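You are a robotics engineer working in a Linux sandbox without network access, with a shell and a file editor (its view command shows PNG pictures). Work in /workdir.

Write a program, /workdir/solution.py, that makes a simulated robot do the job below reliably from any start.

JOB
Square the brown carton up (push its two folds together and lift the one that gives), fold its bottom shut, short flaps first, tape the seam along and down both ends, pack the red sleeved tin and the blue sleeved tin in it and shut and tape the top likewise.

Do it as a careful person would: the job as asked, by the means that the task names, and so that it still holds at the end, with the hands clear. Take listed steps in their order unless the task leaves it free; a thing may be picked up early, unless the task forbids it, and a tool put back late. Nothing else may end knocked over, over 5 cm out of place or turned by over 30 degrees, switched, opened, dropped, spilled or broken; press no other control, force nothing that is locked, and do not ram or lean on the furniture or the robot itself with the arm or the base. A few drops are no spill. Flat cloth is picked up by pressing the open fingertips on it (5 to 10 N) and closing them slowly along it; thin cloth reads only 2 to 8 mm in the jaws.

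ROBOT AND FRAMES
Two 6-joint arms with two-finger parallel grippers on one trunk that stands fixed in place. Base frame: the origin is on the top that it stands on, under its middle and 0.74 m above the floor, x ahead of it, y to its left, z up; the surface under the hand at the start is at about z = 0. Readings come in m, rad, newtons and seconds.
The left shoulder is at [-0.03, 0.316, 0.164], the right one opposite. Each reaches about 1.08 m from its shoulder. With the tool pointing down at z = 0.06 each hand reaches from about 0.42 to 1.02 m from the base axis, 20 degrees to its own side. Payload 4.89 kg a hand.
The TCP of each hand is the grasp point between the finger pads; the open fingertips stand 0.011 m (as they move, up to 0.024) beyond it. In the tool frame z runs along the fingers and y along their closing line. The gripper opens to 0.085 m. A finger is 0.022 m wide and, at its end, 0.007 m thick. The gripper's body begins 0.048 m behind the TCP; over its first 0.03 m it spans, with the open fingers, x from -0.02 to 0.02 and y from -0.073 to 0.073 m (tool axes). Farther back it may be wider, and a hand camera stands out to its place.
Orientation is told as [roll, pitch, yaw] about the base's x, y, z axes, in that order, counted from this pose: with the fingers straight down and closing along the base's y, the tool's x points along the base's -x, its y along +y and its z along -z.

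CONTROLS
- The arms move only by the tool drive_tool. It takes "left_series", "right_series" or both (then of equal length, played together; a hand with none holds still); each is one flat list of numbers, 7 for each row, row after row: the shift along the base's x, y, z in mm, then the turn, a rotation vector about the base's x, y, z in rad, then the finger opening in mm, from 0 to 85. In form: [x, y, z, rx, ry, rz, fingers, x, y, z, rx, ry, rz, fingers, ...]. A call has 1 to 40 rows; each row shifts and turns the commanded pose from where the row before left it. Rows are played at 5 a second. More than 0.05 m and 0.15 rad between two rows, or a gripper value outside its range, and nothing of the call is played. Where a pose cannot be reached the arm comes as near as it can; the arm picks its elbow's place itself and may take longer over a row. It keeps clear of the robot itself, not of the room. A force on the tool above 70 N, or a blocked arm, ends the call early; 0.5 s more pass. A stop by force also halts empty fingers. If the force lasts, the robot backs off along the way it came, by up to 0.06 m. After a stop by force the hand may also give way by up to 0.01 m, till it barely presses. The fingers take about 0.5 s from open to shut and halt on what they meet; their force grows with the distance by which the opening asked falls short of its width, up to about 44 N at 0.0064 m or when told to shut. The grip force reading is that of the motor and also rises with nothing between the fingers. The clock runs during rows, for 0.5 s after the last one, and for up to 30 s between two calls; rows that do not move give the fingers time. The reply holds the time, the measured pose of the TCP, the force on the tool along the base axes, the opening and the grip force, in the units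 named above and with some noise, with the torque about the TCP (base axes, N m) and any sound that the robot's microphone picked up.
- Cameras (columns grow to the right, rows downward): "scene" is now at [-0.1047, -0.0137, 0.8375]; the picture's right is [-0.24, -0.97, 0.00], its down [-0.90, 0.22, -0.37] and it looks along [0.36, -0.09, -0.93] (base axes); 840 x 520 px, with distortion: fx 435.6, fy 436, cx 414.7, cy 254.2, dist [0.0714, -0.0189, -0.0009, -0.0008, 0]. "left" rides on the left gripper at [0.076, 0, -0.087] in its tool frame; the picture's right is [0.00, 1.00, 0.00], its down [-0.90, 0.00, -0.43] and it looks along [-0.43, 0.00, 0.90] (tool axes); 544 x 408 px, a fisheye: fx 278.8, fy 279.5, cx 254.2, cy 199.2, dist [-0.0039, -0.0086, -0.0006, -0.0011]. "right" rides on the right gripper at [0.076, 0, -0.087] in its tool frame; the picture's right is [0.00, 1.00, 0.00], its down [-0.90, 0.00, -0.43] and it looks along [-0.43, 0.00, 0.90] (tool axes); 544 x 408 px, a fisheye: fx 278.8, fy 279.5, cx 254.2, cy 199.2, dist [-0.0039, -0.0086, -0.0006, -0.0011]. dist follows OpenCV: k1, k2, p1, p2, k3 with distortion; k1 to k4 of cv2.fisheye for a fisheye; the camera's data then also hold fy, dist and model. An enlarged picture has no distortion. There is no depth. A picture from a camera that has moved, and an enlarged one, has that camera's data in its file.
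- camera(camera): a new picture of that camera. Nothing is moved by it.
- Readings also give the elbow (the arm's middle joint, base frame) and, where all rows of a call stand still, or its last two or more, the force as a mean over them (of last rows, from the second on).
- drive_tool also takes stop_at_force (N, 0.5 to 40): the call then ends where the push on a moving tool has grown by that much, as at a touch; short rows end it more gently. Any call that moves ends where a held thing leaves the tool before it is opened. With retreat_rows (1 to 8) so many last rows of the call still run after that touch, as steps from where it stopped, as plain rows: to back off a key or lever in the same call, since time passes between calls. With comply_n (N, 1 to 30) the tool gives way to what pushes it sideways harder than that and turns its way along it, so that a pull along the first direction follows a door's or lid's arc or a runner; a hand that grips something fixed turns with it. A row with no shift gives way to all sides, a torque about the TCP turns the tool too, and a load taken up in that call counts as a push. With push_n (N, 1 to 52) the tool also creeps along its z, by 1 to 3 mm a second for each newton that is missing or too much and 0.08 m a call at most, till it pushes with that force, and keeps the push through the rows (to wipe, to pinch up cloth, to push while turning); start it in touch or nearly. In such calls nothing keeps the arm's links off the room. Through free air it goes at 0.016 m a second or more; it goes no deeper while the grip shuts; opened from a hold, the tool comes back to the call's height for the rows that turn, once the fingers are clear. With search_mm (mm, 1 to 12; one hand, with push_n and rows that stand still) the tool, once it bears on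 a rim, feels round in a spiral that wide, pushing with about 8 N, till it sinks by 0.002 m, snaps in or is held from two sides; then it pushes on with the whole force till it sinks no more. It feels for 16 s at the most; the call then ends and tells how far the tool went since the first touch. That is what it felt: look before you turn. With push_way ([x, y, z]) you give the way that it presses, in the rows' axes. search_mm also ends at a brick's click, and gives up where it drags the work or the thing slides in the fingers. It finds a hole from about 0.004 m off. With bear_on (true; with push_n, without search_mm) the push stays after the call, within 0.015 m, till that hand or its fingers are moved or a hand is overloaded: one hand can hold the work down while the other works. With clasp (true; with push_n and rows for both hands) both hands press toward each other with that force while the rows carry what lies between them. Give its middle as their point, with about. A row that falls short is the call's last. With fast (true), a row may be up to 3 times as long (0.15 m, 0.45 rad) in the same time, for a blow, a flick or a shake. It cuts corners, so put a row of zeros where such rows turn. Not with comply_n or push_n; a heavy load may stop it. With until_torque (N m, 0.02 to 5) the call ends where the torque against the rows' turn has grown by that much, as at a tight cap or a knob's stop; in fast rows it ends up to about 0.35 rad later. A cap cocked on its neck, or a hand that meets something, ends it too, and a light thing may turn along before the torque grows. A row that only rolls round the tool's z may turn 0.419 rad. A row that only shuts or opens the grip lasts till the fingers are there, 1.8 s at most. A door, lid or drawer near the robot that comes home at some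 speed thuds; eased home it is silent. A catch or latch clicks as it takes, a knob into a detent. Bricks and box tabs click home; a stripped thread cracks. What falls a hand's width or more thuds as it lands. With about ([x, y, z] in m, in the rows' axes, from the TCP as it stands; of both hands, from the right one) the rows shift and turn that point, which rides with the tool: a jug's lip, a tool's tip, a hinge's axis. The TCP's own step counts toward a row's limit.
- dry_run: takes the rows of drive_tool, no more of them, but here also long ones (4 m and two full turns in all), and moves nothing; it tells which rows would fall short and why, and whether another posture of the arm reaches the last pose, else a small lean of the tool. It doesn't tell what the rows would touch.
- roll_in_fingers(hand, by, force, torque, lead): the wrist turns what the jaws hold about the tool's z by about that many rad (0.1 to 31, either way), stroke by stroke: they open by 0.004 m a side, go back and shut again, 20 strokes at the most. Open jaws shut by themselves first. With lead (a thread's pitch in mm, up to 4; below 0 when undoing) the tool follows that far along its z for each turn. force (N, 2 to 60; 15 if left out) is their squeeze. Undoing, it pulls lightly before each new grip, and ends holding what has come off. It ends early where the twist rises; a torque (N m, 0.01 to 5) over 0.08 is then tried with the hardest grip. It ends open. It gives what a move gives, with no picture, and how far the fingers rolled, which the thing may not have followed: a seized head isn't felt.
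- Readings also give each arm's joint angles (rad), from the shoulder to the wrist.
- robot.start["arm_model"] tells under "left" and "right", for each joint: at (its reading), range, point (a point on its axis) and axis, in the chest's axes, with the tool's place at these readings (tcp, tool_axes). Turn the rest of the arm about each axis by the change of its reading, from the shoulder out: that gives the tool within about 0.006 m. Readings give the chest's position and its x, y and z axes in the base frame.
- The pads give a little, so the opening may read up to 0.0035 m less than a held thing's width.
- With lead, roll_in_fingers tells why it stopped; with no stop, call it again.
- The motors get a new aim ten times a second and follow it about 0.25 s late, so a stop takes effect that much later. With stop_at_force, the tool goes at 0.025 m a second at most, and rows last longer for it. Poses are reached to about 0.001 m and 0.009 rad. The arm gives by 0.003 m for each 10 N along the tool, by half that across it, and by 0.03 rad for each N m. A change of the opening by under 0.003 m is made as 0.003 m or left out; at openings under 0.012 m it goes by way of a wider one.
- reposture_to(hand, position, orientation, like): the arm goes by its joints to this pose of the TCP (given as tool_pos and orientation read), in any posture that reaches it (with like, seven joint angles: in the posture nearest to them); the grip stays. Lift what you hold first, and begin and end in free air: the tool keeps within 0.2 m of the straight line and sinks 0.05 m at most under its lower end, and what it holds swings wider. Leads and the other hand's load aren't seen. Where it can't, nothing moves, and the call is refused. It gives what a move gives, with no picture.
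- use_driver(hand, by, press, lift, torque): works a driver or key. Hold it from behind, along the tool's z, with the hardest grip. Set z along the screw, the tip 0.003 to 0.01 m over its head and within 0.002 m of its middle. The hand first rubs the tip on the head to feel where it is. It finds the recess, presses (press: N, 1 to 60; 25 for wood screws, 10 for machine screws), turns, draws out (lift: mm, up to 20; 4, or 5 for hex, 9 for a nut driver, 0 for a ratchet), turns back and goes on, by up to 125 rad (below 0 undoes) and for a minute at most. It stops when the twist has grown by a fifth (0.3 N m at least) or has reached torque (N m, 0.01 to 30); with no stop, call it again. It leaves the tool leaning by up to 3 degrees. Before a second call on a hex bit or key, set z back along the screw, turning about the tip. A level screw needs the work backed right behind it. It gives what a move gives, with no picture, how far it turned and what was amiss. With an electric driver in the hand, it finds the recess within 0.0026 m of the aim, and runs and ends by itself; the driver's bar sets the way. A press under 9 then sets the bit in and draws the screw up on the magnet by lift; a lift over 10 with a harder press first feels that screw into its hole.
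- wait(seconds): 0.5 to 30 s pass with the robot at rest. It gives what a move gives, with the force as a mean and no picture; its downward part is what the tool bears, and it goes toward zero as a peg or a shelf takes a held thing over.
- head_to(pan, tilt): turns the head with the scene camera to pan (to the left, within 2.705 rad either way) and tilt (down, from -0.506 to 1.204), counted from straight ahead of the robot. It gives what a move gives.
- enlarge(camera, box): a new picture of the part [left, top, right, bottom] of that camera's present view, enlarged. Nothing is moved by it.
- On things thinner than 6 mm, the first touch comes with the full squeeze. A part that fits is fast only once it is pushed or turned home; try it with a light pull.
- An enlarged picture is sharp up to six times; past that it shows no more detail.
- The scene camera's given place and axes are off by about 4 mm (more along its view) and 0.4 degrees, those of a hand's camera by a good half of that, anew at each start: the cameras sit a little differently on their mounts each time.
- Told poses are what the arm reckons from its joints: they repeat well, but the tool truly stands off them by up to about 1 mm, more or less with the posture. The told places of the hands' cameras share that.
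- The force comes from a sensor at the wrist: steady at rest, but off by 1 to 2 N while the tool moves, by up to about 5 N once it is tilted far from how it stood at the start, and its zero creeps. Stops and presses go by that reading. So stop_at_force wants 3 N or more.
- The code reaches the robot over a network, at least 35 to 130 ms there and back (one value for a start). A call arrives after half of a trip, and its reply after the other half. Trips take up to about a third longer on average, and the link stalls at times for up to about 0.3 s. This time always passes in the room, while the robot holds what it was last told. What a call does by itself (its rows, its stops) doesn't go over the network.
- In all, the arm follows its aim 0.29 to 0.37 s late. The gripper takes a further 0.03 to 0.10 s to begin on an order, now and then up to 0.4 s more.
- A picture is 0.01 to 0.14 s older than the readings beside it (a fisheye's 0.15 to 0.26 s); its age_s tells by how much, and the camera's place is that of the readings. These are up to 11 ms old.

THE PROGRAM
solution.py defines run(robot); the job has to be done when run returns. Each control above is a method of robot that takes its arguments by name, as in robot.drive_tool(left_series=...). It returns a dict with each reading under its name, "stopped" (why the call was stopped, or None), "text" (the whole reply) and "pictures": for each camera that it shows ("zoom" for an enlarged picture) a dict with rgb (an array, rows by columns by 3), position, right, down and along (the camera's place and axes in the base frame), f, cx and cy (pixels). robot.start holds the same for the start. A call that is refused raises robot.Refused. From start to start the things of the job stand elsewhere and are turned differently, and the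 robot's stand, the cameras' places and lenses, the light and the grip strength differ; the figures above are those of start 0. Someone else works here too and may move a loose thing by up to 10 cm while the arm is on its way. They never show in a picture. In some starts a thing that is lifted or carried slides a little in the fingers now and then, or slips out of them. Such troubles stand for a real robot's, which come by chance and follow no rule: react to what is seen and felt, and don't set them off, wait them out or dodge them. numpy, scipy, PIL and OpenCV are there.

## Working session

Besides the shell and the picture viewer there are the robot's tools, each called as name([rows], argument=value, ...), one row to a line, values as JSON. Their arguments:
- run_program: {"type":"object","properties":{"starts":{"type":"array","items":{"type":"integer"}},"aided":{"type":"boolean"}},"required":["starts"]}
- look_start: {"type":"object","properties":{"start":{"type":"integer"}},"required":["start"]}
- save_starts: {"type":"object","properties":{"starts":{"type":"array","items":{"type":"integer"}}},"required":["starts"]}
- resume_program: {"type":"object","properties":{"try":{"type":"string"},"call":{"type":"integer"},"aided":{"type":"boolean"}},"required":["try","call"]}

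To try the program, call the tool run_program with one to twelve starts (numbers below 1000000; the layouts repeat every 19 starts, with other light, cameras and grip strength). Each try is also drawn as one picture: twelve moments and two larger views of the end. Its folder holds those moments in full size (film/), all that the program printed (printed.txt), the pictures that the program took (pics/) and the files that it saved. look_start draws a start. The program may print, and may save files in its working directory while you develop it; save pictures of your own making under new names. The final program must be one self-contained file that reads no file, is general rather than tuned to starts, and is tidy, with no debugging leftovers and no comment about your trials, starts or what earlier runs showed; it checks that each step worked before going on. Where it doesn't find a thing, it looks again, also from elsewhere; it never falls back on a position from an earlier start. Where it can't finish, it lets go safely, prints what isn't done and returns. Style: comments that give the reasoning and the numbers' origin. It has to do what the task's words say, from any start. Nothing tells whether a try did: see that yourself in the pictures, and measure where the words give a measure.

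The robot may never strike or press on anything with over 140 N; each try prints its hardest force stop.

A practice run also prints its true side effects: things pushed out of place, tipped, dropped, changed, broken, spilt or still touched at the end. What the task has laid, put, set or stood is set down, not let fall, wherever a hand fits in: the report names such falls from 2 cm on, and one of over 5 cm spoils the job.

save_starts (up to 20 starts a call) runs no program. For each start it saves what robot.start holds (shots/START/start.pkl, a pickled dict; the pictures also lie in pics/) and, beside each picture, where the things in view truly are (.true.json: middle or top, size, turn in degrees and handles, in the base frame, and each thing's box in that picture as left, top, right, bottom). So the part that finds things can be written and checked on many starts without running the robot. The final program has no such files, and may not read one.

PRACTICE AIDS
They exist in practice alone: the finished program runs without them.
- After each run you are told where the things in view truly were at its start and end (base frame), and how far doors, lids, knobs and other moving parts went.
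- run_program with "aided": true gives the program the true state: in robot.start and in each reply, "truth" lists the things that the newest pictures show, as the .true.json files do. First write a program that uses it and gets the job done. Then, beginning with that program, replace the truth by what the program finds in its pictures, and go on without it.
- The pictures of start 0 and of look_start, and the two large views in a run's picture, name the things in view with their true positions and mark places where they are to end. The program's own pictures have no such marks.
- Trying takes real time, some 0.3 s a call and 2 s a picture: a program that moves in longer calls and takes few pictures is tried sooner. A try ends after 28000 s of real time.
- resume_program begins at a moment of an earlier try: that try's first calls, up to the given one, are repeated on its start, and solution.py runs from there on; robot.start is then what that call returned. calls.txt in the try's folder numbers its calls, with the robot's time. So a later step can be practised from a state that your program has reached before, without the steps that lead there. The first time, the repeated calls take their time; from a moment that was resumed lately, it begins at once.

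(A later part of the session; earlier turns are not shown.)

View /workdir/v/a.png

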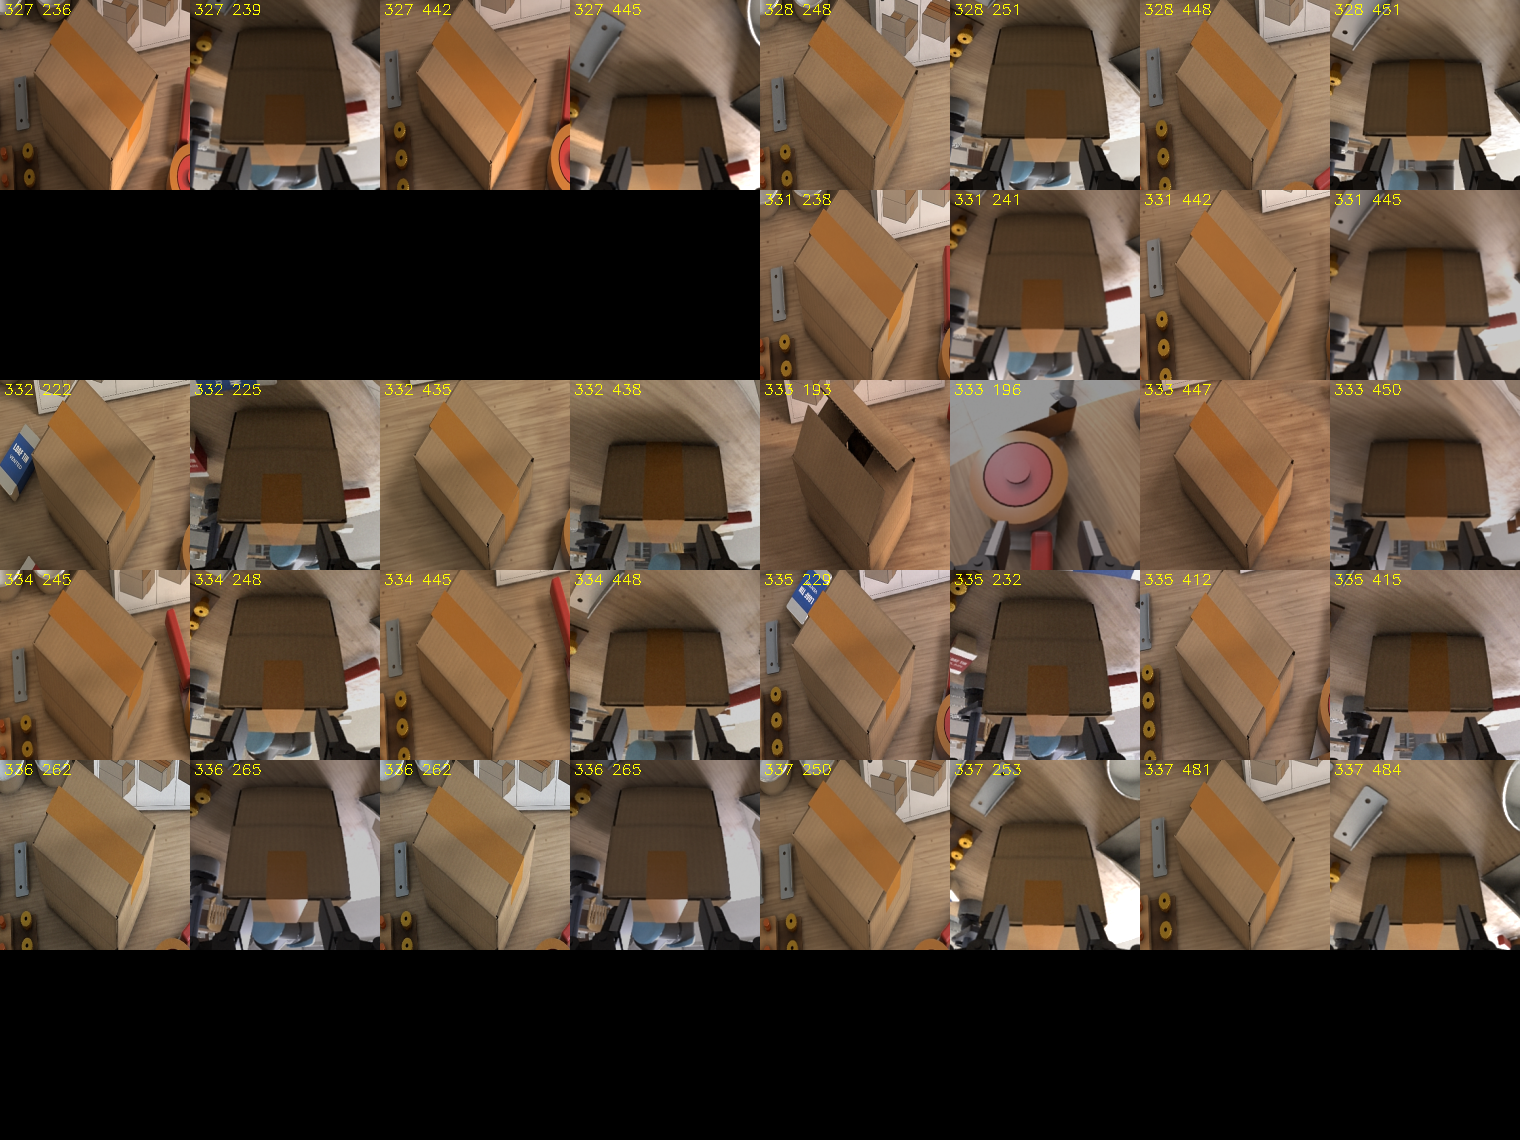

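View /workdir/v/b.png

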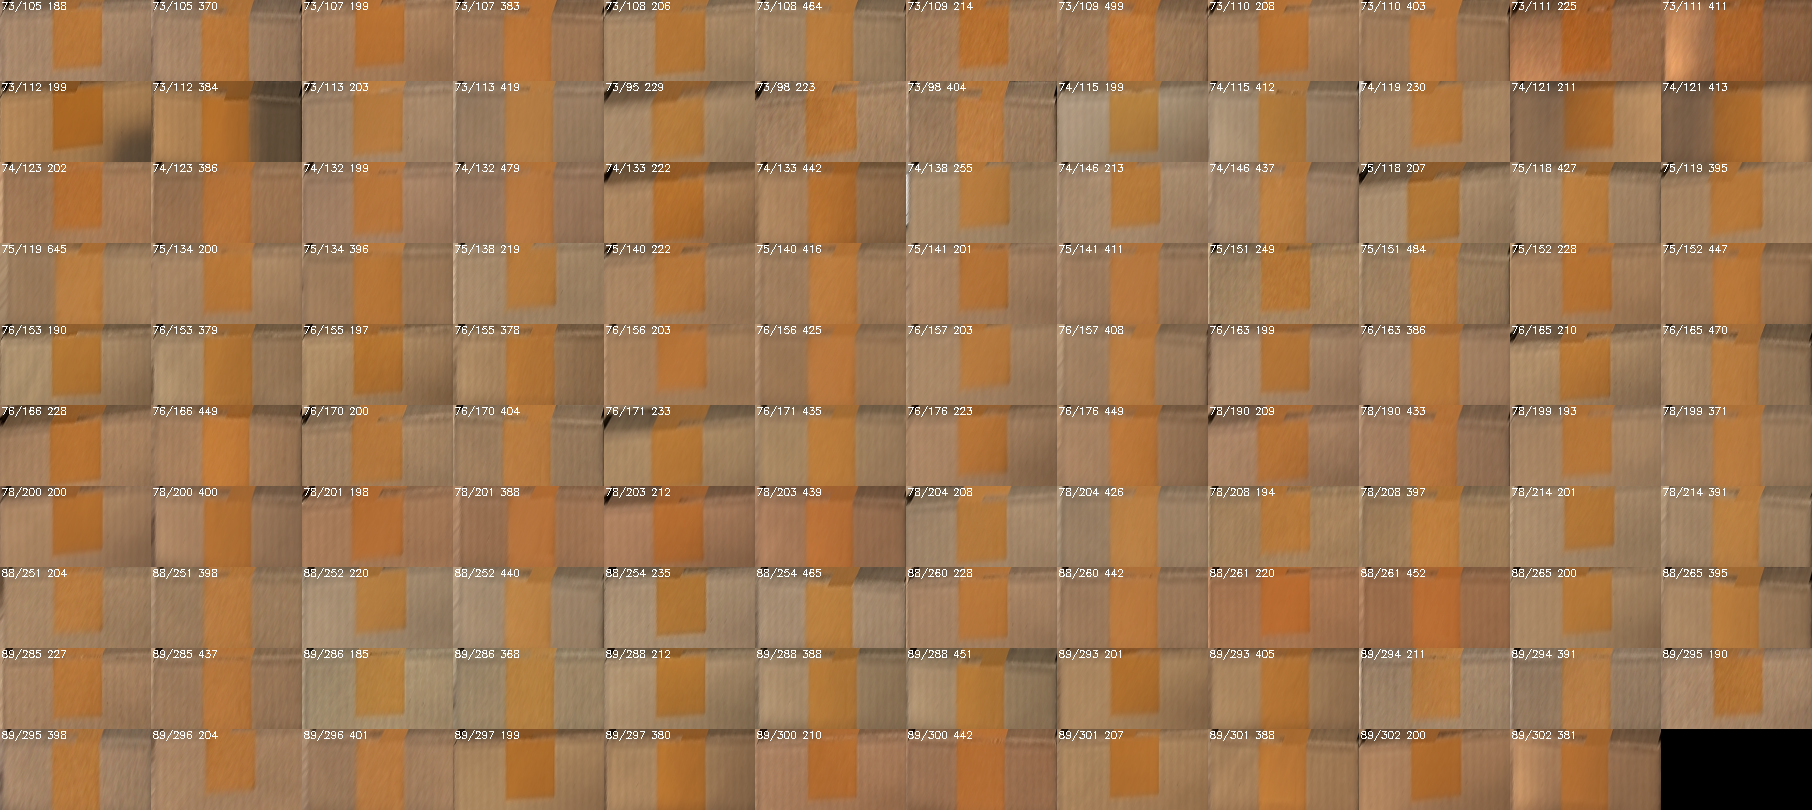

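run_program(starts=[342,338,339,340,341,343,345,347,348,349,361,363])

```text
start 342: the program ran to its end; ended at 1238 s after 442 calls; force stops 0; side effects: none; picture: runs/094_start342/film.png
truly, at the start (base frame, m): brown carton middle [0.188, -0.232, 0.002], turned -116.0 degrees; red sleeved tin middle [0.139, 0.017, 0.021], turned -73.0 degrees; brown carton inside top [0.148, -0.212, 0.079], turned -116.0 degrees; blue sleeved tin middle [0.326, 0.025, 0.021], turned -56.0 degrees; round pie tin middle [0.57, -0.65, 0.023], turned -90.0 degrees; round pie tin middle [0.565, 0.055, 0.023], turned -90.0 degrees; thumb nut middle [0.274, 0.145, 0.018], turned -90.0 degrees; brown carton left top flap middle [0.276, -0.247, 0.008], turned to 0.0 degrees (shut 90.0, open 0.0); end handle middle [0.375, 0.157, 0.009], turned -90.0 degrees; brown carton left wall middle [0.199, -0.209, 0.008], turned to 2.0 degrees (shut 90.0, open 0.0); red tape gun middle [0.21, -0.597, 0.029], turned -13.0 degrees; leaflet middle [0.551, -0.326, 0.133], turned -90.0 degrees; thumb nut middle [0.231, 0.145, 0.018], turned -90.0 degrees; brown carton front top flap middle [0.268, -0.271, 0.002], turned to 0.0 degrees (shut 90.0, open 0.0); tack pin middle [0.274, 0.2, 0.025], turned -90.0 degrees; thumb nut middle [0.188, 0.145, 0.018], turned -90.0 degrees
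truly, at the end (base frame, m): brown carton middle [0.25, 0.042, 0.052], turned 42.0 degrees
truly, parts that move: brown carton left top flap turns from 90 (shut) to 0 (open) degrees: 0 at the start, 0 to 115.1 on the way, 90 at the end; brown carton left wall turns from 90 (shut) to 0 (open) degrees: 2 at the start, 2 to 135 on the way, 89.6 at the end; brown carton front top flap turns from 90 (shut) to 0 (open) degrees: 0 at the start, -1.3 to 90.3 on the way, 90.3 at the end; brown carton left bottom flap turns from 90 (shut) to 0 (open) degrees: 0 at the start, 0 to 117.6 on the way, 89.7 at the end; brown carton front bottom flap turns from 90 (shut) to 0 (open) degrees: 0 at the start, 0 to 90.3 on the way, 90 at the end; brown carton back wall turns from 90 (shut) to 0 (open) degrees: 178 at the start, 45 to 178 on the way, 90.4 at the end; brown carton back bottom flap turns from 90 (shut) to 0 (open) degrees: 0 at the start, 0 to 90.3 on the way, 90 at the end; brown carton back top flap turns from 90 (shut) to 0 (open) degrees: 0 at the start, 0 to 90.3 on the way, 90.3 at the end
Done: square the carton.
Done: stand it bottom up.
Done: fold the bottom's short flaps.
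Done: fold the bottom's long flaps.
Done: tape the bottom.
Done: turn the box over.
Done: pack the red tin.
Done: pack the blue tin.
Letting go and looking again: the carton is not where it was.
Done: fold the top's short flaps.
Done: fold the top's long flaps.
Done: tape the top.
Done: put the tape gun back.

start 338: the program ran to its end; ended at 1210 s after 434 calls; force stops 0; side effects: none; picture: runs/094_start338/film.png
truly, at the start (base frame, m): brown carton middle [0.206, -0.139, 0.002], turned -101.0 degrees; red sleeved tin middle [0.304, 0.08, 0.021], turned 13.0 degrees; brown carton inside top [0.162, -0.131, 0.079], turned -101.0 degrees; blue sleeved tin middle [0.449, 0.093, 0.021], turned -72.0 degrees; round pie tin middle [0.615, 0.105, 0.023], turned -90.0 degrees; round pie tin middle [0.62, 0.23, 0.023], turned -90.0 degrees; end handle middle [0.425, 0.207, 0.009], turned -90.0 degrees; leaflet middle [0.585, -0.183, 0.133], turned -91.0 degrees; end handle middle [0.425, 0.282, 0.009], turned -90.0 degrees; thumb nut middle [0.324, 0.195, 0.018], turned -90.0 degrees; tack pin middle [0.324, 0.25, 0.025], turned -90.0 degrees; tack pin middle [0.324, 0.295, 0.025], turned -90.0 degrees; thumb nut middle [0.281, 0.195, 0.018], turned -90.0 degrees; tack pin middle [0.281, 0.25, 0.025], turned -90.0 degrees; tack pin middle [0.281, 0.295, 0.025], turned -90.0 degrees; thumb nut middle [0.238, 0.195, 0.018], turned -90.0 degrees
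truly, at the end (base frame, m): brown carton middle [0.245, 0.05, 0.052], turned 43.0 degrees
truly, parts that move: brown carton left top flap turns from 90 (shut) to 0 (open) degrees: 0 at the start, 0 to 115.2 on the way, 90 at the end; brown carton left bottom flap turns from 90 (shut) to 0 (open) degrees: 0 at the start, 0 to 116.7 on the way, 89.7 at the end; brown carton left wall turns from 90 (shut) to 0 (open) degrees: 2 at the start, 2 to 135 on the way, 89.6 at the end; brown carton front top flap turns from 90 (shut) to 0 (open) degrees: 0 at the start, -0.1 to 90.3 on the way, 90.3 at the end; brown carton front bottom flap turns from 90 (shut) to 0 (open) degrees: 0 at the start, -8.6 to 90.3 on the way, 90 at the end; brown carton back wall turns from 90 (shut) to 0 (open) degrees: 178 at the start, 45 to 178 on the way, 90.4 at the end; brown carton back top flap turns from 90 (shut) to 0 (open) degrees: 0 at the start, 0 to 90.3 on the way, 90.2 at the end; brown carton back bottom flap turns from 90 (shut) to 0 (open) degrees: 0 at the start, -5.9 to 90.3 on the way, 90 at the end
Done: square the carton.
Done: stand it bottom up.
Done: fold the bottom's short flaps.
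Letting go and looking again: the blue tin is not where it was.
Done: fold the bottom's long flaps.
Done: tape the bottom.
Done: turn the box over.
Done: pack the red tin.
Done: pack the blue tin.
Done: fold the top's short flaps.
Done: fold the top's long flaps.
Done: tape the top.
Done: put the tape gun back.

start 339: the program ran to its end; ended at 1125 s after 408 calls; force stops 0; side effects: none; picture: runs/094_start339/film.png
truly, at the start (base frame, m): brown carton middle [0.25, -0.112, 0.002], turned -103.0 degrees; red sleeved tin middle [0.162, 0.115, 0.021], turned -26.0 degrees; brown carton inside top [0.207, -0.102, 0.079], turned -103.0 degrees; blue sleeved tin middle [0.388, 0.12, 0.021], turned 171.0 degrees; leaflet middle [0.593, -0.146, 0.133], turned -92.0 degrees; round pie tin middle [0.615, 0.155, 0.023], turned -90.0 degrees; round pie tin middle [0.62, 0.28, 0.023], turned -90.0 degrees; brown carton back top flap middle [0.304, -0.278, 0.011], turned to 0.0 degrees (shut 90.0, open 0.0); round pie tin middle [0.62, -0.55, 0.023], turned -90.0 degrees; end handle middle [0.425, 0.257, 0.009], turned -90.0 degrees; red tape gun middle [0.29, -0.49, 0.029], turned 28.0 degrees; end handle middle [0.425, 0.332, 0.009], turned -90.0 degrees; brown carton front top flap middle [0.337, -0.131, 0.002], turned to 0.0 degrees (shut 90.0, open 0.0); thumb nut middle [0.324, 0.245, 0.018], turned -90.0 degrees; brown carton left top flap middle [0.339, -0.106, 0.008], turned to 0.0 degrees (shut 90.0, open 0.0); tack pin middle [0.324, 0.3, 0.025], turned -90.0 degrees
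truly, at the end (base frame, m): brown carton middle [0.245, 0.049, 0.052], turned 41.0 degrees
truly, parts that move: brown carton back top flap turns from 90 (shut) to 0 (open) degrees: 0 at the start, 0 to 90.3 on the way, 90.3 at the end; brown carton front top flap turns from 90 (shut) to 0 (open) degrees: 0 at the start, 0 to 90.3 on the way, 90.3 at the end; brown carton left top flap turns from 90 (shut) to 0 (open) degrees: 0 at the start, 0 to 114.8 on the way, 90 at the end; brown carton left bottom flap turns from 90 (shut) to 0 (open) degrees: 0 at the start, 0 to 117.1 on the way, 89.7 at the end; brown carton front bottom flap turns from 90 (shut) to 0 (open) degrees: 0 at the start, -0.2 to 90.3 on the way, 90 at the end; brown carton left wall turns from 90 (shut) to 0 (open) degrees: 2 at the start, 2 to 135 on the way, 88.9 at the end; brown carton back wall turns from 90 (shut) to 0 (open) degrees: 178 at the start, 45 to 178 on the way, 91.1 at the end; brown carton back bottom flap turns from 90 (shut) to 0 (open) degrees: 0 at the start, 0 to 90.3 on the way, 90 at the end
Done: square the carton.
Done: stand it bottom up.
Done: fold the bottom's short flaps.
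Done: fold the bottom's long flaps.
Done: tape the bottom.
Done: turn the box over.
Done: pack the red tin.
Done: pack the blue tin.
Done: fold the top's short flaps.
Done: fold the top's long flaps.
Done: tape the top.
Done: put the tape gun back.

start 340: the program ran to its end; ended at 1124 s after 391 calls; force stops 0; side effects: none; picture: runs/094_start340/film.png
truly, at the start (base frame, m): brown carton middle [0.158, -0.09, 0.002], turned -81.0 degrees; red sleeved tin middle [0.177, 0.09, 0.021], turned 108.0 degrees; brown carton inside top [0.114, -0.097, 0.079], turned -81.0 degrees; blue sleeved tin middle [0.417, 0.068, 0.021], turned -179.0 degrees; leaflet middle [0.574, -0.271, 0.133], turned -86.0 degrees; round pie tin middle [0.615, 0.105, 0.023], turned -90.0 degrees; round pie tin middle [0.62, 0.23, 0.023], turned -90.0 degrees; end handle middle [0.425, 0.207, 0.009], turned -90.0 degrees; end handle middle [0.425, 0.282, 0.009], turned -90.0 degrees; thumb nut middle [0.324, 0.195, 0.018], turned -90.0 degrees; tack pin middle [0.324, 0.25, 0.025], turned -90.0 degrees; tack pin middle [0.324, 0.295, 0.025], turned -90.0 degrees; thumb nut middle [0.281, 0.195, 0.018], turned -90.0 degrees; tack pin middle [0.281, 0.25, 0.025], turned -90.0 degrees; round pie tin middle [0.62, -0.6, 0.023], turned -90.0 degrees; tack pin middle [0.281, 0.295, 0.025], turned -90.0 degrees
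truly, at the end (base frame, m): brown carton middle [0.241, 0.05, 0.052], turned 42.0 degrees
truly, parts that move: brown carton left top flap turns from 90 (shut) to 0 (open) degrees: 0 at the start, 0 to 114.4 on the way, 90 at the end; brown carton front top flap turns from 90 (shut) to 0 (open) degrees: 0 at the start, 0 to 90.3 on the way, 90.3 at the end; brown carton left wall turns from 90 (shut) to 0 (open) degrees: 2 at the start, 2 to 135 on the way, 89 at the end; brown carton left bottom flap turns from 90 (shut) to 0 (open) degrees: 0 at the start, 0 to 118.1 on the way, 89.7 at the end; brown carton front bottom flap turns from 90 (shut) to 0 (open) degrees: 0 at the start, 0 to 90.3 on the way, 90 at the end; brown carton back wall turns from 90 (shut) to 0 (open) degrees: 178 at the start, 45 to 178 on the way, 91 at the end; brown carton right wall turns from 90 (shut) to 0 (open) degrees: 2 at the start, 2 to 135 on the way, 89 at the end; brown carton back top flap turns from 90 (shut) to 0 (open) degrees: 0 at the start, 0 to 90.3 on the way, 90.3 at the end
Done: square the carton.
Done: stand it bottom up.
Done: fold the bottom's short flaps.
Done: fold the bottom's long flaps.
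Done: tape the bottom.
Done: turn the box over.
Done: pack the red tin.
Done: pack the blue tin.
Done: fold the top's short flaps.
Done: fold the top's long flaps.
Done: tape the top.
Done: put the tape gun back.

start 341: the program ran to its end; ended at 1193 s after 428 calls; force stops 0; side effects: none; picture: runs/094_start341/film.png
truly, at the start (base frame, m): brown carton middle [0.204, -0.159, 0.002], turned -62.0 degrees; red sleeved tin middle [0.142, 0.051, 0.021], turned -167.0 degrees; brown carton inside top [0.164, -0.18, 0.079], turned -62.0 degrees; blue sleeved tin middle [0.454, -0.025, 0.021], turned -129.0 degrees; leaflet middle [0.525, -0.321, 0.133], turned -92.0 degrees; brown carton back top flap middle [0.352, -0.25, 0.011], turned to -0.0 degrees (shut 90.0, open 0.0); brown carton back wall middle [0.274, -0.291, 0.011], turned to 178.0 degrees (shut 90.0, open 0.0); round pie tin middle [0.615, 0.105, 0.023], turned -90.0 degrees; red tape gun middle [0.249, -0.548, 0.029], turned 2.0 degrees; end handle middle [0.425, 0.207, 0.009], turned -90.0 degrees; brown carton back bottom flap middle [0.195, -0.333, 0.011], turned to 0.0 degrees (shut 90.0, open 0.0); brown carton left top flap middle [0.267, -0.097, 0.008], turned to 0.0 degrees (shut 90.0, open 0.0); brown carton front top flap middle [0.282, -0.117, 0.002], turned to 0.0 degrees (shut 90.0, open 0.0); thumb nut middle [0.324, 0.195, 0.018], turned -90.0 degrees; thumb nut middle [0.281, 0.195, 0.018], turned -90.0 degrees; round pie tin middle [0.62, 0.23, 0.023], turned -90.0 degrees
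truly, at the end (base frame, m): brown carton middle [0.241, 0.057, 0.052], turned 42.0 degrees
truly, parts that move: brown carton back top flap turns from 90 (shut) to 0 (open) degrees: -0 at the start, -1.2 to 90.3 on the way, 90.3 at the end; brown carton back wall turns from 90 (shut) to 0 (open) degrees: 178 at the start, 45 to 178 on the way, 90.3 at the end; brown carton back bottom flap turns from 90 (shut) to 0 (open) degrees: 0 at the start, -5.9 to 90.3 on the way, 90 at the end; brown carton left top flap turns from 90 (shut) to 0 (open) degrees: 0 at the start, 0 to 116.6 on the way, 90 at the end; brown carton front top flap turns from 90 (shut) to 0 (open) degrees: 0 at the start, -0.2 to 90.3 on the way, 90.3 at the end; brown carton left wall turns from 90 (shut) to 0 (open) degrees: 2 at the start, 2 to 135 on the way, 89.7 at the end; brown carton right top flap turns from 90 (shut) to 0 (open) degrees: -0 at the start, -0 to 114.9 on the way, 90 at the end; brown carton left bottom flap turns from 90 (shut) to 0 (open) degrees: 0 at the start, 0 to 116.5 on the way, 89.7 at the end
Done: square the carton.
Done: stand it bottom up.
Done: fold the bottom's short flaps.
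Done: fold the bottom's long flaps.
Done: tape the bottom.
Done: turn the box over.
Done: pack the red tin.
Done: pack the blue tin.
Done: fold the top's short flaps.
Done: fold the top's long flaps.
Done: tape the top.
Done: put the tape gun back.

start 343: the program ran to its end; ended at 1139 s after 408 calls; force stops 0; side effects: none; picture: runs/094_start343/film.png
truly, at the start (base frame, m): brown carton middle [0.305, 0.1, 0.002], turned -83.0 degrees; red sleeved tin middle [0.218, 0.287, 0.021], turned -137.0 degrees; brown carton inside top [0.261, 0.094, 0.079], turned -83.0 degrees; blue sleeved tin middle [0.439, 0.297, 0.021], turned -126.0 degrees; leaflet middle [0.578, -0.007, 0.133], turned -95.0 degrees; brown carton back top flap middle [0.411, -0.038, 0.011], turned to 0.0 degrees (shut 90.0, open 0.0); brown carton front top flap middle [0.393, 0.111, 0.002], turned to 0.0 degrees (shut 90.0, open 0.0); brown carton left top flap middle [0.386, 0.135, 0.008], turned to 0.0 degrees (shut 90.0, open 0.0); flat strap middle [0.418, 0.75, 0.015], turned -90.0 degrees; brown carton back wall middle [0.323, -0.049, 0.011], turned to 178.0 degrees (shut 90.0, open 0.0); flat strap middle [0.466, 0.75, 0.015], turned -90.0 degrees; brown carton left wall middle [0.302, 0.125, 0.008], turned to 2.0 degrees (shut 90.0, open 0.0); leaflet middle [0.597, 0.75, 0.133], turned -90.0 degrees; brown carton back bottom flap middle [0.235, -0.06, 0.011], turned to 0.0 degrees (shut 90.0, open 0.0); brown carton left bottom flap middle [0.218, 0.114, 0.008], turned to 0.0 degrees (shut 90.0, open 0.0); brown carton front bottom flap middle [0.217, 0.089, 0.002], turned to 0.0 degrees (shut 90.0, open 0.0)
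truly, at the end (base frame, m): brown carton middle [0.244, 0.052, 0.052], turned 41.0 degrees
truly, parts that move: brown carton back top flap turns from 90 (shut) to 0 (open) degrees: 0 at the start, -5.3 to 90.3 on the way, 90.3 at the end; brown carton front top flap turns from 90 (shut) to 0 (open) degrees: 0 at the start, -5.2 to 90.3 on the way, 90.3 at the end; brown carton left top flap turns from 90 (shut) to 0 (open) degrees: 0 at the start, 0 to 115.2 on the way, 90 at the end; brown carton back wall turns from 90 (shut) to 0 (open) degrees: 178 at the start, 45 to 178 on the way, 91.1 at the end; brown carton left wall turns from 90 (shut) to 0 (open) degrees: 2 at the start, 2 to 135 on the way, 88.9 at the end; brown carton back bottom flap turns from 90 (shut) to 0 (open) degrees: 0 at the start, -5.4 to 90.3 on the way, 90 at the end; brown carton left bottom flap turns from 90 (shut) to 0 (open) degrees: 0 at the start, 0 to 118.4 on the way, 89.7 at the end; brown carton front bottom flap turns from 90 (shut) to 0 (open) degrees: 0 at the start, -8.5 to 90.3 on the way, 90 at the end
Done: square the carton.
Done: stand it bottom up.
Done: fold the bottom's short flaps.
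Done: fold the bottom's long flaps.
Done: tape the bottom.
Done: turn the box over.
Done: pack the red tin.
Done: pack the blue tin.
Done: fold the top's short flaps.
Done: fold the top's long flaps.
Done: tape the top.
Done: put the tape gun back.

start 345: the program ran to its end; ended at 1188 s after 412 calls; force stops 0; side effects: none; picture: runs/094_start345/film.png
truly, at the start (base frame, m): brown carton middle [0.202, -0.074, 0.002], turned -111.0 degrees; red sleeved tin middle [0.172, 0.115, 0.021], turned 73.0 degrees; brown carton inside top [0.16, -0.058, 0.079], turned -111.0 degrees; blue sleeved tin middle [0.394, 0.057, 0.021], turned -152.0 degrees; end handle middle [0.425, 0.257, 0.009], turned -90.0 degrees; round pie tin middle [0.62, 0.28, 0.023], turned -90.0 degrees; round pie tin middle [0.615, 0.155, 0.023], turned -90.0 degrees; leaflet middle [0.596, -0.189, 0.133], turned -88.0 degrees; end handle middle [0.425, 0.332, 0.009], turned -90.0 degrees; thumb nut middle [0.324, 0.245, 0.018], turned -90.0 degrees; tack pin middle [0.324, 0.3, 0.025], turned -90.0 degrees; tack pin middle [0.324, 0.345, 0.025], turned -90.0 degrees; thumb nut middle [0.281, 0.245, 0.018], turned -90.0 degrees; tack pin middle [0.281, 0.3, 0.025], turned -90.0 degrees; tack pin middle [0.281, 0.345, 0.025], turned -90.0 degrees; thumb nut middle [0.238, 0.245, 0.018], turned -90.0 degrees
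truly, at the end (base frame, m): brown carton middle [0.24, 0.051, 0.052], turned 43.0 degrees
truly, parts that move: brown carton left top flap turns from 90 (shut) to 0 (open) degrees: 0 at the start, 0 to 114.2 on the way, 90 at the end; brown carton front top flap turns from 90 (shut) to 0 (open) degrees: 0 at the start, 0 to 90.3 on the way, 90.3 at the end; brown carton left wall turns from 90 (shut) to 0 (open) degrees: 2 at the start, 2 to 135 on the way, 89.9 at the end; brown carton left bottom flap turns from 90 (shut) to 0 (open) degrees: 0 at the start, 0 to 118.2 on the way, 89.7 at the end; brown carton front bottom flap turns from 90 (shut) to 0 (open) degrees: 0 at the start, -8.6 to 90.3 on the way, 90 at the end; brown carton back wall turns from 90 (shut) to 0 (open) degrees: 178 at the start, 45 to 178 on the way, 90.1 at the end; brown carton back top flap turns from 90 (shut) to 0 (open) degrees: 0 at the start, 0 to 90.3 on the way, 90.3 at the end; brown carton back bottom flap turns from 90 (shut) to 0 (open) degrees: 0 at the start, -6 to 90.3 on the way, 90 at the end
Done: square the carton.
Done: stand it bottom up.
Done: fold the bottom's short flaps.
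Done: fold the bottom's long flaps.
Done: tape the bottom.
Done: turn the box over.
Done: pack the red tin.
Done: pack the blue tin.
Done: fold the top's short flaps.
Done: fold the top's long flaps.
Done: tape the top.
Done: put the tape gun back.

start 347: the program ran to its end; ended at 1270 s after 425 calls; force stops 0; side effects: none; picture: runs/094_start347/film.png
truly, at the start (base frame, m): brown carton middle [0.309, -0.267, 0.002], turned -92.0 degrees; red sleeved tin middle [0.299, -0.048, 0.021], turned 4.0 degrees; brown carton inside top [0.265, -0.265, 0.079], turned -92.0 degrees; blue sleeved tin middle [0.429, 0.0, 0.021], turned -70.0 degrees; leaflet middle [0.532, -0.359, 0.133], turned -91.0 degrees; round pie tin middle [0.615, 0.005, 0.023], turned -90.0 degrees; brown carton back top flap middle [0.392, -0.42, 0.011], turned to 0.0 degrees (shut 90.0, open 0.0); end handle middle [0.425, 0.107, 0.009], turned -90.0 degrees; thumb nut middle [0.324, 0.095, 0.018], turned -90.0 degrees; brown carton left top flap middle [0.395, -0.245, 0.008], turned to 0.0 degrees (shut 90.0, open 0.0); brown carton back wall middle [0.303, -0.417, 0.011], turned to 178.0 degrees (shut 90.0, open 0.0); tack pin middle [0.324, 0.15, 0.025], turned -90.0 degrees; thumb nut middle [0.281, 0.095, 0.018], turned -90.0 degrees; round pie tin middle [0.62, 0.13, 0.023], turned -90.0 degrees; brown carton front top flap middle [0.398, -0.271, 0.002], turned to 0.0 degrees (shut 90.0, open 0.0); end handle middle [0.425, 0.182, 0.009], turned -90.0 degrees
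truly, at the end (base frame, m): brown carton middle [0.283, -0.022, 0.052], turned 44.0 degrees; brown carton inside top [0.337, -0.077, 0.008], turned 44.0 degrees
truly, parts that move: brown carton back top flap turns from 90 (shut) to 0 (open) degrees: 0 at the start, 0 to 90.3 on the way, 90.3 at the end; brown carton left top flap turns from 90 (shut) to 0 (open) degrees: 0 at the start, 0 to 114.5 on the way, 90 at the end; brown carton back wall turns from 90 (shut) to 0 (open) degrees: 178 at the start, 45 to 178 on the way, 90.8 at the end; brown carton front top flap turns from 90 (shut) to 0 (open) degrees: 0 at the start, -0.3 to 90.3 on the way, 90.3 at the end; brown carton left wall turns from 90 (shut) to 0 (open) degrees: 2 at the start, 2 to 135 on the way, 89.2 at the end; brown carton left bottom flap turns from 90 (shut) to 0 (open) degrees: 0 at the start, 0 to 118.2 on the way, 89.7 at the end; brown carton front bottom flap turns from 90 (shut) to 0 (open) degrees: 0 at the start, 0 to 90.3 on the way, 90 at the end; brown carton back bottom flap turns from 90 (shut) to 0 (open) degrees: 0 at the start, 0 to 90.3 on the way, 90 at the end
Done: square the carton.
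Done: stand it bottom up.
Done: fold the bottom's short flaps.
Done: fold the bottom's long flaps.
Done: tape the bottom.
Done: turn the box over.
Done: pack the red tin.
Done: pack the blue tin.
Done: fold the top's short flaps.
Done: fold the top's long flaps.
Done: tape the top.
Done: put the tape gun back.

start 348: the program ran to its end; ended at 1346 s after 471 calls; force stops 0; side effects: none; picture: runs/094_start348/film.png
truly, at the start (base frame, m): red sleeved tin middle [0.2, -0.065, 0.021], turned 18.0 degrees; brown carton inside top [0.081, -0.289, 0.079], turned -7.0 degrees; blue sleeved tin middle [0.432, -0.045, 0.021], turned 35.0 degrees; leaflet middle [0.54, -0.412, 0.133], turned -88.0 degrees; end handle middle [0.375, 0.057, 0.009], turned -90.0 degrees; thumb nut middle [0.274, 0.045, 0.018], turned -90.0 degrees; tack pin middle [0.274, 0.1, 0.025], turned -90.0 degrees; red tape gun middle [0.193, -0.611, 0.029], turned 26.0 degrees; thumb nut middle [0.231, 0.045, 0.018], turned -90.0 degrees; brown carton back bottom flap middle [0.225, -0.35, 0.011], turned to 0.0 degrees (shut 90.0, open 0.0); round pie tin middle [0.565, -0.045, 0.023], turned -90.0 degrees; tack pin middle [0.231, 0.1, 0.025], turned -90.0 degrees; end handle middle [0.375, 0.132, 0.009], turned -90.0 degrees; tack pin middle [0.274, 0.145, 0.025], turned -90.0 degrees; brown carton back top flap middle [0.245, -0.173, 0.011], turned to 0.0 degrees (shut 90.0, open 0.0); thumb nut middle [0.188, 0.045, 0.018], turned -90.0 degrees
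truly, at the end (base frame, m): brown carton middle [0.246, -0.073, 0.052], turned 53.0 degrees; brown carton inside top [0.307, -0.119, 0.008], turned 53.0 degrees
truly, parts that move: brown carton back bottom flap turns from 90 (shut) to 0 (open) degrees: 0 at the start, -6.2 to 90.3 on the way, 90 at the end; brown carton back top flap turns from 90 (shut) to 0 (open) degrees: 0 at the start, -5.4 to 90.3 on the way, 90.2 at the end; brown carton right top flap turns from 90 (shut) to 0 (open) degrees: -0 at the start, -0 to 115.7 on the way, 90 at the end; brown carton back wall turns from 90 (shut) to 0 (open) degrees: 178 at the start, 45 to 178 on the way, 90 at the end; brown carton left top flap turns from 90 (shut) to 0 (open) degrees: 0 at the start, 0 to 113 on the way, 90 at the end; brown carton front top flap turns from 90 (shut) to 0 (open) degrees: 0 at the start, -5.8 to 90.3 on the way, 90.3 at the end; brown carton left wall turns from 90 (shut) to 0 (open) degrees: 2 at the start, 2 to 135 on the way, 90 at the end; brown carton front bottom flap turns from 90 (shut) to 0 (open) degrees: 0 at the start, -6.1 to 90.3 on the way, 90 at the end
Letting go and looking again: the blue tin is not where it was.
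Done: square the carton.
Done: stand it bottom up.
Done: fold the bottom's short flaps.
Done: fold the bottom's long flaps.
Done: tape the bottom.
Done: turn the box over.
Done: pack the red tin.
Done: pack the blue tin.
Done: fold the top's short flaps.
Done: fold the top's long flaps.
Done: tape the top.
Done: put the tape gun back.

start 349: the program ran to its end; ended at 1359 s after 501 calls; force stops 0; side effects: none; picture: runs/094_start349/film.png
truly, at the start (base frame, m): brown carton middle [0.333, -0.222, 0.002], turned -128.0 degrees; red sleeved tin middle [0.107, -0.09, 0.021], turned -79.0 degrees; brown carton inside top [0.298, -0.195, 0.079], turned -128.0 degrees; blue sleeved tin middle [0.416, -0.023, 0.021], turned -165.0 degrees; leaflet middle [0.586, -0.37, 0.133], turned -91.0 degrees; red tape gun middle [0.236, -0.634, 0.029], turned 24.0 degrees; round pie tin middle [0.615, 0.005, 0.023], turned -90.0 degrees; end handle middle [0.425, 0.107, 0.009], turned -90.0 degrees; thumb nut middle [0.324, 0.095, 0.018], turned -90.0 degrees; brown carton back top flap middle [0.312, -0.395, 0.011], turned to 0.0 degrees (shut 90.0, open 0.0); tack pin middle [0.324, 0.15, 0.025], turned -90.0 degrees; round pie tin middle [0.62, 0.13, 0.023], turned -90.0 degrees; end handle middle [0.425, 0.182, 0.009], turned -90.0 degrees; thumb nut middle [0.281, 0.095, 0.018], turned -90.0 degrees; round pie tin middle [0.62, -0.7, 0.023], turned -90.0 degrees; tack pin middle [0.281, 0.15, 0.025], turned -90.0 degrees
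truly, at the end (base frame, m): brown carton middle [0.29, -0.028, 0.052], turned 45.0 degrees
truly, parts that move: brown carton back top flap turns from 90 (shut) to 0 (open) degrees: 0 at the start, -5.5 to 90.3 on the way, 90.3 at the end; brown carton left bottom flap turns from 90 (shut) to 0 (open) degrees: 0 at the start, 0 to 117.9 on the way, 89.7 at the end; brown carton left wall turns from 90 (shut) to 0 (open) degrees: 2 at the start, 2 to 135 on the way, 88.8 at the end; brown carton front bottom flap turns from 90 (shut) to 0 (open) degrees: 0 at the start, -0.4 to 90.3 on the way, 90 at the end; brown carton left top flap turns from 90 (shut) to 0 (open) degrees: 0 at the start, 0 to 114.3 on the way, 90 at the end; brown carton front top flap turns from 90 (shut) to 0 (open) degrees: 0 at the start, -5.7 to 90.3 on the way, 90.3 at the end; brown carton back bottom flap turns from 90 (shut) to 0 (open) degrees: 0 at the start, 0 to 90.3 on the way, 90 at the end; brown carton back wall turns from 90 (shut) to 0 (open) degrees: 178 at the start, 45 to 178 on the way, 91.2 at the end
Letting go and looking again: a move was stopped (stopped in row 5 (left hand): the held thing left the tool; the commanded pose is now the measured one).
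Letting go and looking again: the red tin is not where it was.
Done: square the carton.
Done: stand it bottom up.
Done: fold the bottom's short flaps.
Done: fold the bottom's long flaps.
Done: tape the bottom.
Done: turn the box over.
Letting go and looking again: the fingers missed the red tin.
Done: pack the red tin.
Done: pack the blue tin.
Done: fold the top's short flaps.
Done: fold the top's long flaps.
Done: tape the top.
Done: put the tape gun back.

start 361: the program ran to its end; ended at 1283 s after 455 calls; force stops 0; side effects: none; picture: runs/094_start361/film.png
truly, at the start (base frame, m): brown carton middle [0.188, -0.232, 0.002], turned -116.0 degrees; red sleeved tin middle [0.139, 0.017, 0.021], turned -73.0 degrees; brown carton inside top [0.148, -0.212, 0.079], turned -116.0 degrees; blue sleeved tin middle [0.326, 0.025, 0.021], turned -56.0 degrees; leaflet middle [0.551, -0.326, 0.133], turned -90.0 degrees; round pie tin middle [0.565, 0.055, 0.023], turned -90.0 degrees; red tape gun middle [0.21, -0.597, 0.029], turned -13.0 degrees; brown carton back top flap middle [0.202, -0.405, 0.011], turned to 0.0 degrees (shut 90.0, open 0.0); brown carton front top flap middle [0.268, -0.271, 0.002], turned to 0.0 degrees (shut 90.0, open 0.0); end handle middle [0.375, 0.157, 0.009], turned -90.0 degrees; brown carton left top flap middle [0.276, -0.247, 0.008], turned to 0.0 degrees (shut 90.0, open 0.0); round pie tin middle [0.57, 0.18, 0.023], turned -90.0 degrees; round pie tin middle [0.57, -0.65, 0.023], turned -90.0 degrees; thumb nut middle [0.274, 0.145, 0.018], turned -90.0 degrees; brown carton back wall middle [0.122, -0.366, 0.011], turned to 178.0 degrees (shut 90.0, open 0.0); end handle middle [0.375,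 0.232, 0.009], turned -90.0 degrees
truly, at the end (base frame, m): brown carton middle [0.256, 0.037, 0.052], turned 44.0 degrees
truly, parts that move: brown carton back top flap turns from 90 (shut) to 0 (open) degrees: 0 at the start, -5.6 to 90.3 on the way, 90.3 at the end; brown carton front top flap turns from 90 (shut) to 0 (open) degrees: 0 at the start, -8.5 to 90.3 on the way, 90.3 at the end; brown carton left top flap turns from 90 (shut) to 0 (open) degrees: 0 at the start, 0 to 115.5 on the way, 90 at the end; brown carton back wall turns from 90 (shut) to 0 (open) degrees: 178 at the start, 45 to 178 on the way, 90.8 at the end; brown carton left bottom flap turns from 90 (shut) to 0 (open) degrees: 0 at the start, 0 to 115.9 on the way, 89.7 at the end; brown carton front bottom flap turns from 90 (shut) to 0 (open) degrees: 0 at the start, 0 to 90.3 on the way, 90 at the end; brown carton left wall turns from 90 (shut) to 0 (open) degrees: 2 at the start, 2 to 135 on the way, 89.2 at the end; brown carton back bottom flap turns from 90 (shut) to 0 (open) degrees: 0 at the start, 0 to 90.3 on the way, 90 at the end
Done: square the carton.
Done: stand it bottom up.
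Done: fold the bottom's short flaps.
Done: fold the bottom's long flaps.
Done: tape the bottom.
Done: turn the box over.
Done: pack the red tin.
Done: pack the blue tin.
Done: fold the top's short flaps.
Done: fold the top's long flaps.
Letting go and looking again: the gun has slid in the fingers.
Done: tape the top.
Done: put the tape gun back.

start 363: the program ran to its end; ended at 1454 s after 489 calls; force stops 0; side effects: none; picture: runs/094_start363/film.png
truly, at the start (base frame, m): red sleeved tin middle [0.213, -0.409, 0.021], turned -15.0 degrees; brown carton inside top [0.135, -0.673, 0.079], turned -44.0 degrees; blue sleeved tin middle [0.483, -0.457, 0.021], turned -83.0 degrees; leaflet middle [0.597, 0.05, 0.133], turned -90.0 degrees; flat strap middle [0.466, 0.05, 0.015], turned -90.0 degrees; flat strap middle [0.418, 0.05, 0.015], turned -90.0 degrees; tack pin middle [0.324, -0.205, 0.025], turned -90.0 degrees; end handle middle [0.425, -0.218, 0.009], turned -90.0 degrees; brown carton back bottom flap middle [0.212, -0.809, 0.011], turned to 0.0 degrees (shut 90.0, open 0.0); tack pin middle [0.324, -0.25, 0.025], turned -90.0 degrees; tack pin middle [0.281, -0.205, 0.025], turned -90.0 degrees; brown carton front bottom flap middle [0.104, -0.704, 0.002], turned to 0.0 degrees (shut 90.0, open 0.0); brown carton left bottom flap middle [0.089, -0.684, 0.008], turned to 0.0 degrees (shut 90.0, open 0.0); brown carton back wall middle [0.274, -0.745, 0.011], turned to 178.0 degrees (shut 90.0, open 0.0); tack pin middle [0.281, -0.25, 0.025], turned -90.0 degrees; end handle middle [0.425, -0.293, 0.009], turned -90.0 degrees
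truly, at the end (base frame, m): brown carton middle [0.316, -0.425, 0.052], turned 45.0 degrees
truly, parts that move: brown carton back bottom flap turns from 90 (shut) to 0 (open) degrees: 0 at the start, -1.5 to 90.3 on the way, 90 at the end; brown carton front bottom flap turns from 90 (shut) to 0 (open) degrees: 0 at the start, -1.9 to 90.3 on the way, 90 at the end; brown carton left bottom flap turns from 90 (shut) to 0 (open) degrees: 0 at the start, 0 to 114.2 on the way, 89.7 at the end; brown carton back wall turns from 90 (shut) to 0 (open) degrees: 178 at the start, 45 to 178 on the way, 90.2 at the end; brown carton left wall turns from 90 (shut) to 0 (open) degrees: 2 at the start, 2 to 135 on the way, 89.8 at the end; brown carton front top flap turns from 90 (shut) to 0 (open) degrees: 0 at the start, -1 to 90.3 on the way, 90.3 at the end; brown carton back top flap turns from 90 (shut) to 0 (open) degrees: 0 at the start, -0.3 to 90.3 on the way, 90.3 at the end; brown carton left top flap turns from 90 (shut) to 0 (open) degrees: 0 at the start, 0 to 115.6 on the way, 90 at the end
Done: square the carton.
Done: stand it bottom up.
Done: fold the bottom's short flaps.
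Done: fold the bottom's long flaps.
Done: tape the bottom.
Done: turn the box over.
Done: pack the red tin.
Done: pack the blue tin.
Done: fold the top's short flaps.
Done: fold the top's long flaps.
Done: tape the top.
Done: put the tape gun back.
```

```bash
cd /workdir; cat > dev/strips.py <<'E'
# after each taping: the close-up and the hand views of the end walls
import sys,glob,cv2,numpy as np
rows=[]
for r in sys.argv[2:]:
    r=glob.glob('/workdir/runs/%s'%r)[0]; F=[f for f in sorted(glob.glob(r+'/pics/*.png')) if '/000_' not in f]
    K=[l.split()[3] for l in open(r+'/calls.txt') if l[0].isdigit()]; k=n=0; after=[]
    for c in K:
        if c in('camera','enlarge'):
            if n>38: after.append(k)
            k+=1; n=0
        else: n+=1
    assert k==len(F),(r,k,len(F))
    row=[]
    for a in after:
        z=next(i for i in range(a,len(F)) if 'zoom' in F[i])
        hands=[f for f in F[z+1:z+3] if 'left' in f or 'right' in f]
        for f in [F[z]]+hands[:2 if r[-3:] in('344','363') else 1]:
            im=cv2.imread(f); H,W=im.shape[:2]; im=im[H//6:-H//6,W//6:-W//6] if 'zoom' in f else im[20:340,100:420]
            im=cv2.resize(im,(230,230),interpolation=cv2.INTER_AREA); im=cv2.convertScaleAbs(im,alpha=160/np.percentile(im,80))
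            cv2.putText(im,r[-3:]+' '+f.split('/')[-1][:3],(3,14),0,0.5,(0,255,255),1); row.append(im)
    print(r[-3:],len(after),end='; '); rows+=row+[np.zeros((230,230,3),'u1')]*(-len(row)%4)
rows+=[rows[0]*0]*(-len(rows)%8)
cv2.imwrite(sys.argv[1],np.vstack([np.hstack(rows[i:i+8]) for i in range(0,len(rows),8)]))
E
python dev/strips.py v/a.png $(cd runs; ls -d 094_*); python dev/strips.py v/c.png 092_start329 092_start333 092_start336 092_start344; cat dev/packed.py; python dev/packed.py $(cd runs; ls -d 094_* ; ls -d 092_* | grep -v 342)
```

```text
338 2; 339 2; 340 2; 341 2; 342 2; 343 2; 345 2; 347 2; 348 2; 349 2; 361 2; 363 2; 329 2; 333 2; 336 2; 344 2; # the last hand picture that looks down into the box with both tins
import sys,glob,cv2,json,numpy as np
ims=[]
for r in sys.argv[1:]:
    r=glob.glob('/workdir/runs/%s'%r)[0]; best=None
    for f in sorted(glob.glob(r+'/pics/*_left.png')+glob.glob(r+'/pics/*_right.png')):
        d=json.load(open(f[:-3]+'json'))
        if d['along'][2]<-0.8 and 0.27<d['position'][2]<0.34 and '/000' not in f: best=f
    im=cv2.imread(best)[40:330,80:440]; im=cv2.convertScaleAbs(cv2.resize(im,(250,200)),alpha=1.6)
    cv2.putText(im,r[-3:]+' '+best.split('/')[-1][:3],(3,14),0,0.5,(0,255,255),1); ims.append(im)
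ims+=[ims[0]*0]*(-len(ims)%6)
cv2.imwrite('/workdir/v/b.png',np.vstack([np.hstack(ims[i:i+6]) for i in range(0,len(ims),6)]))
```

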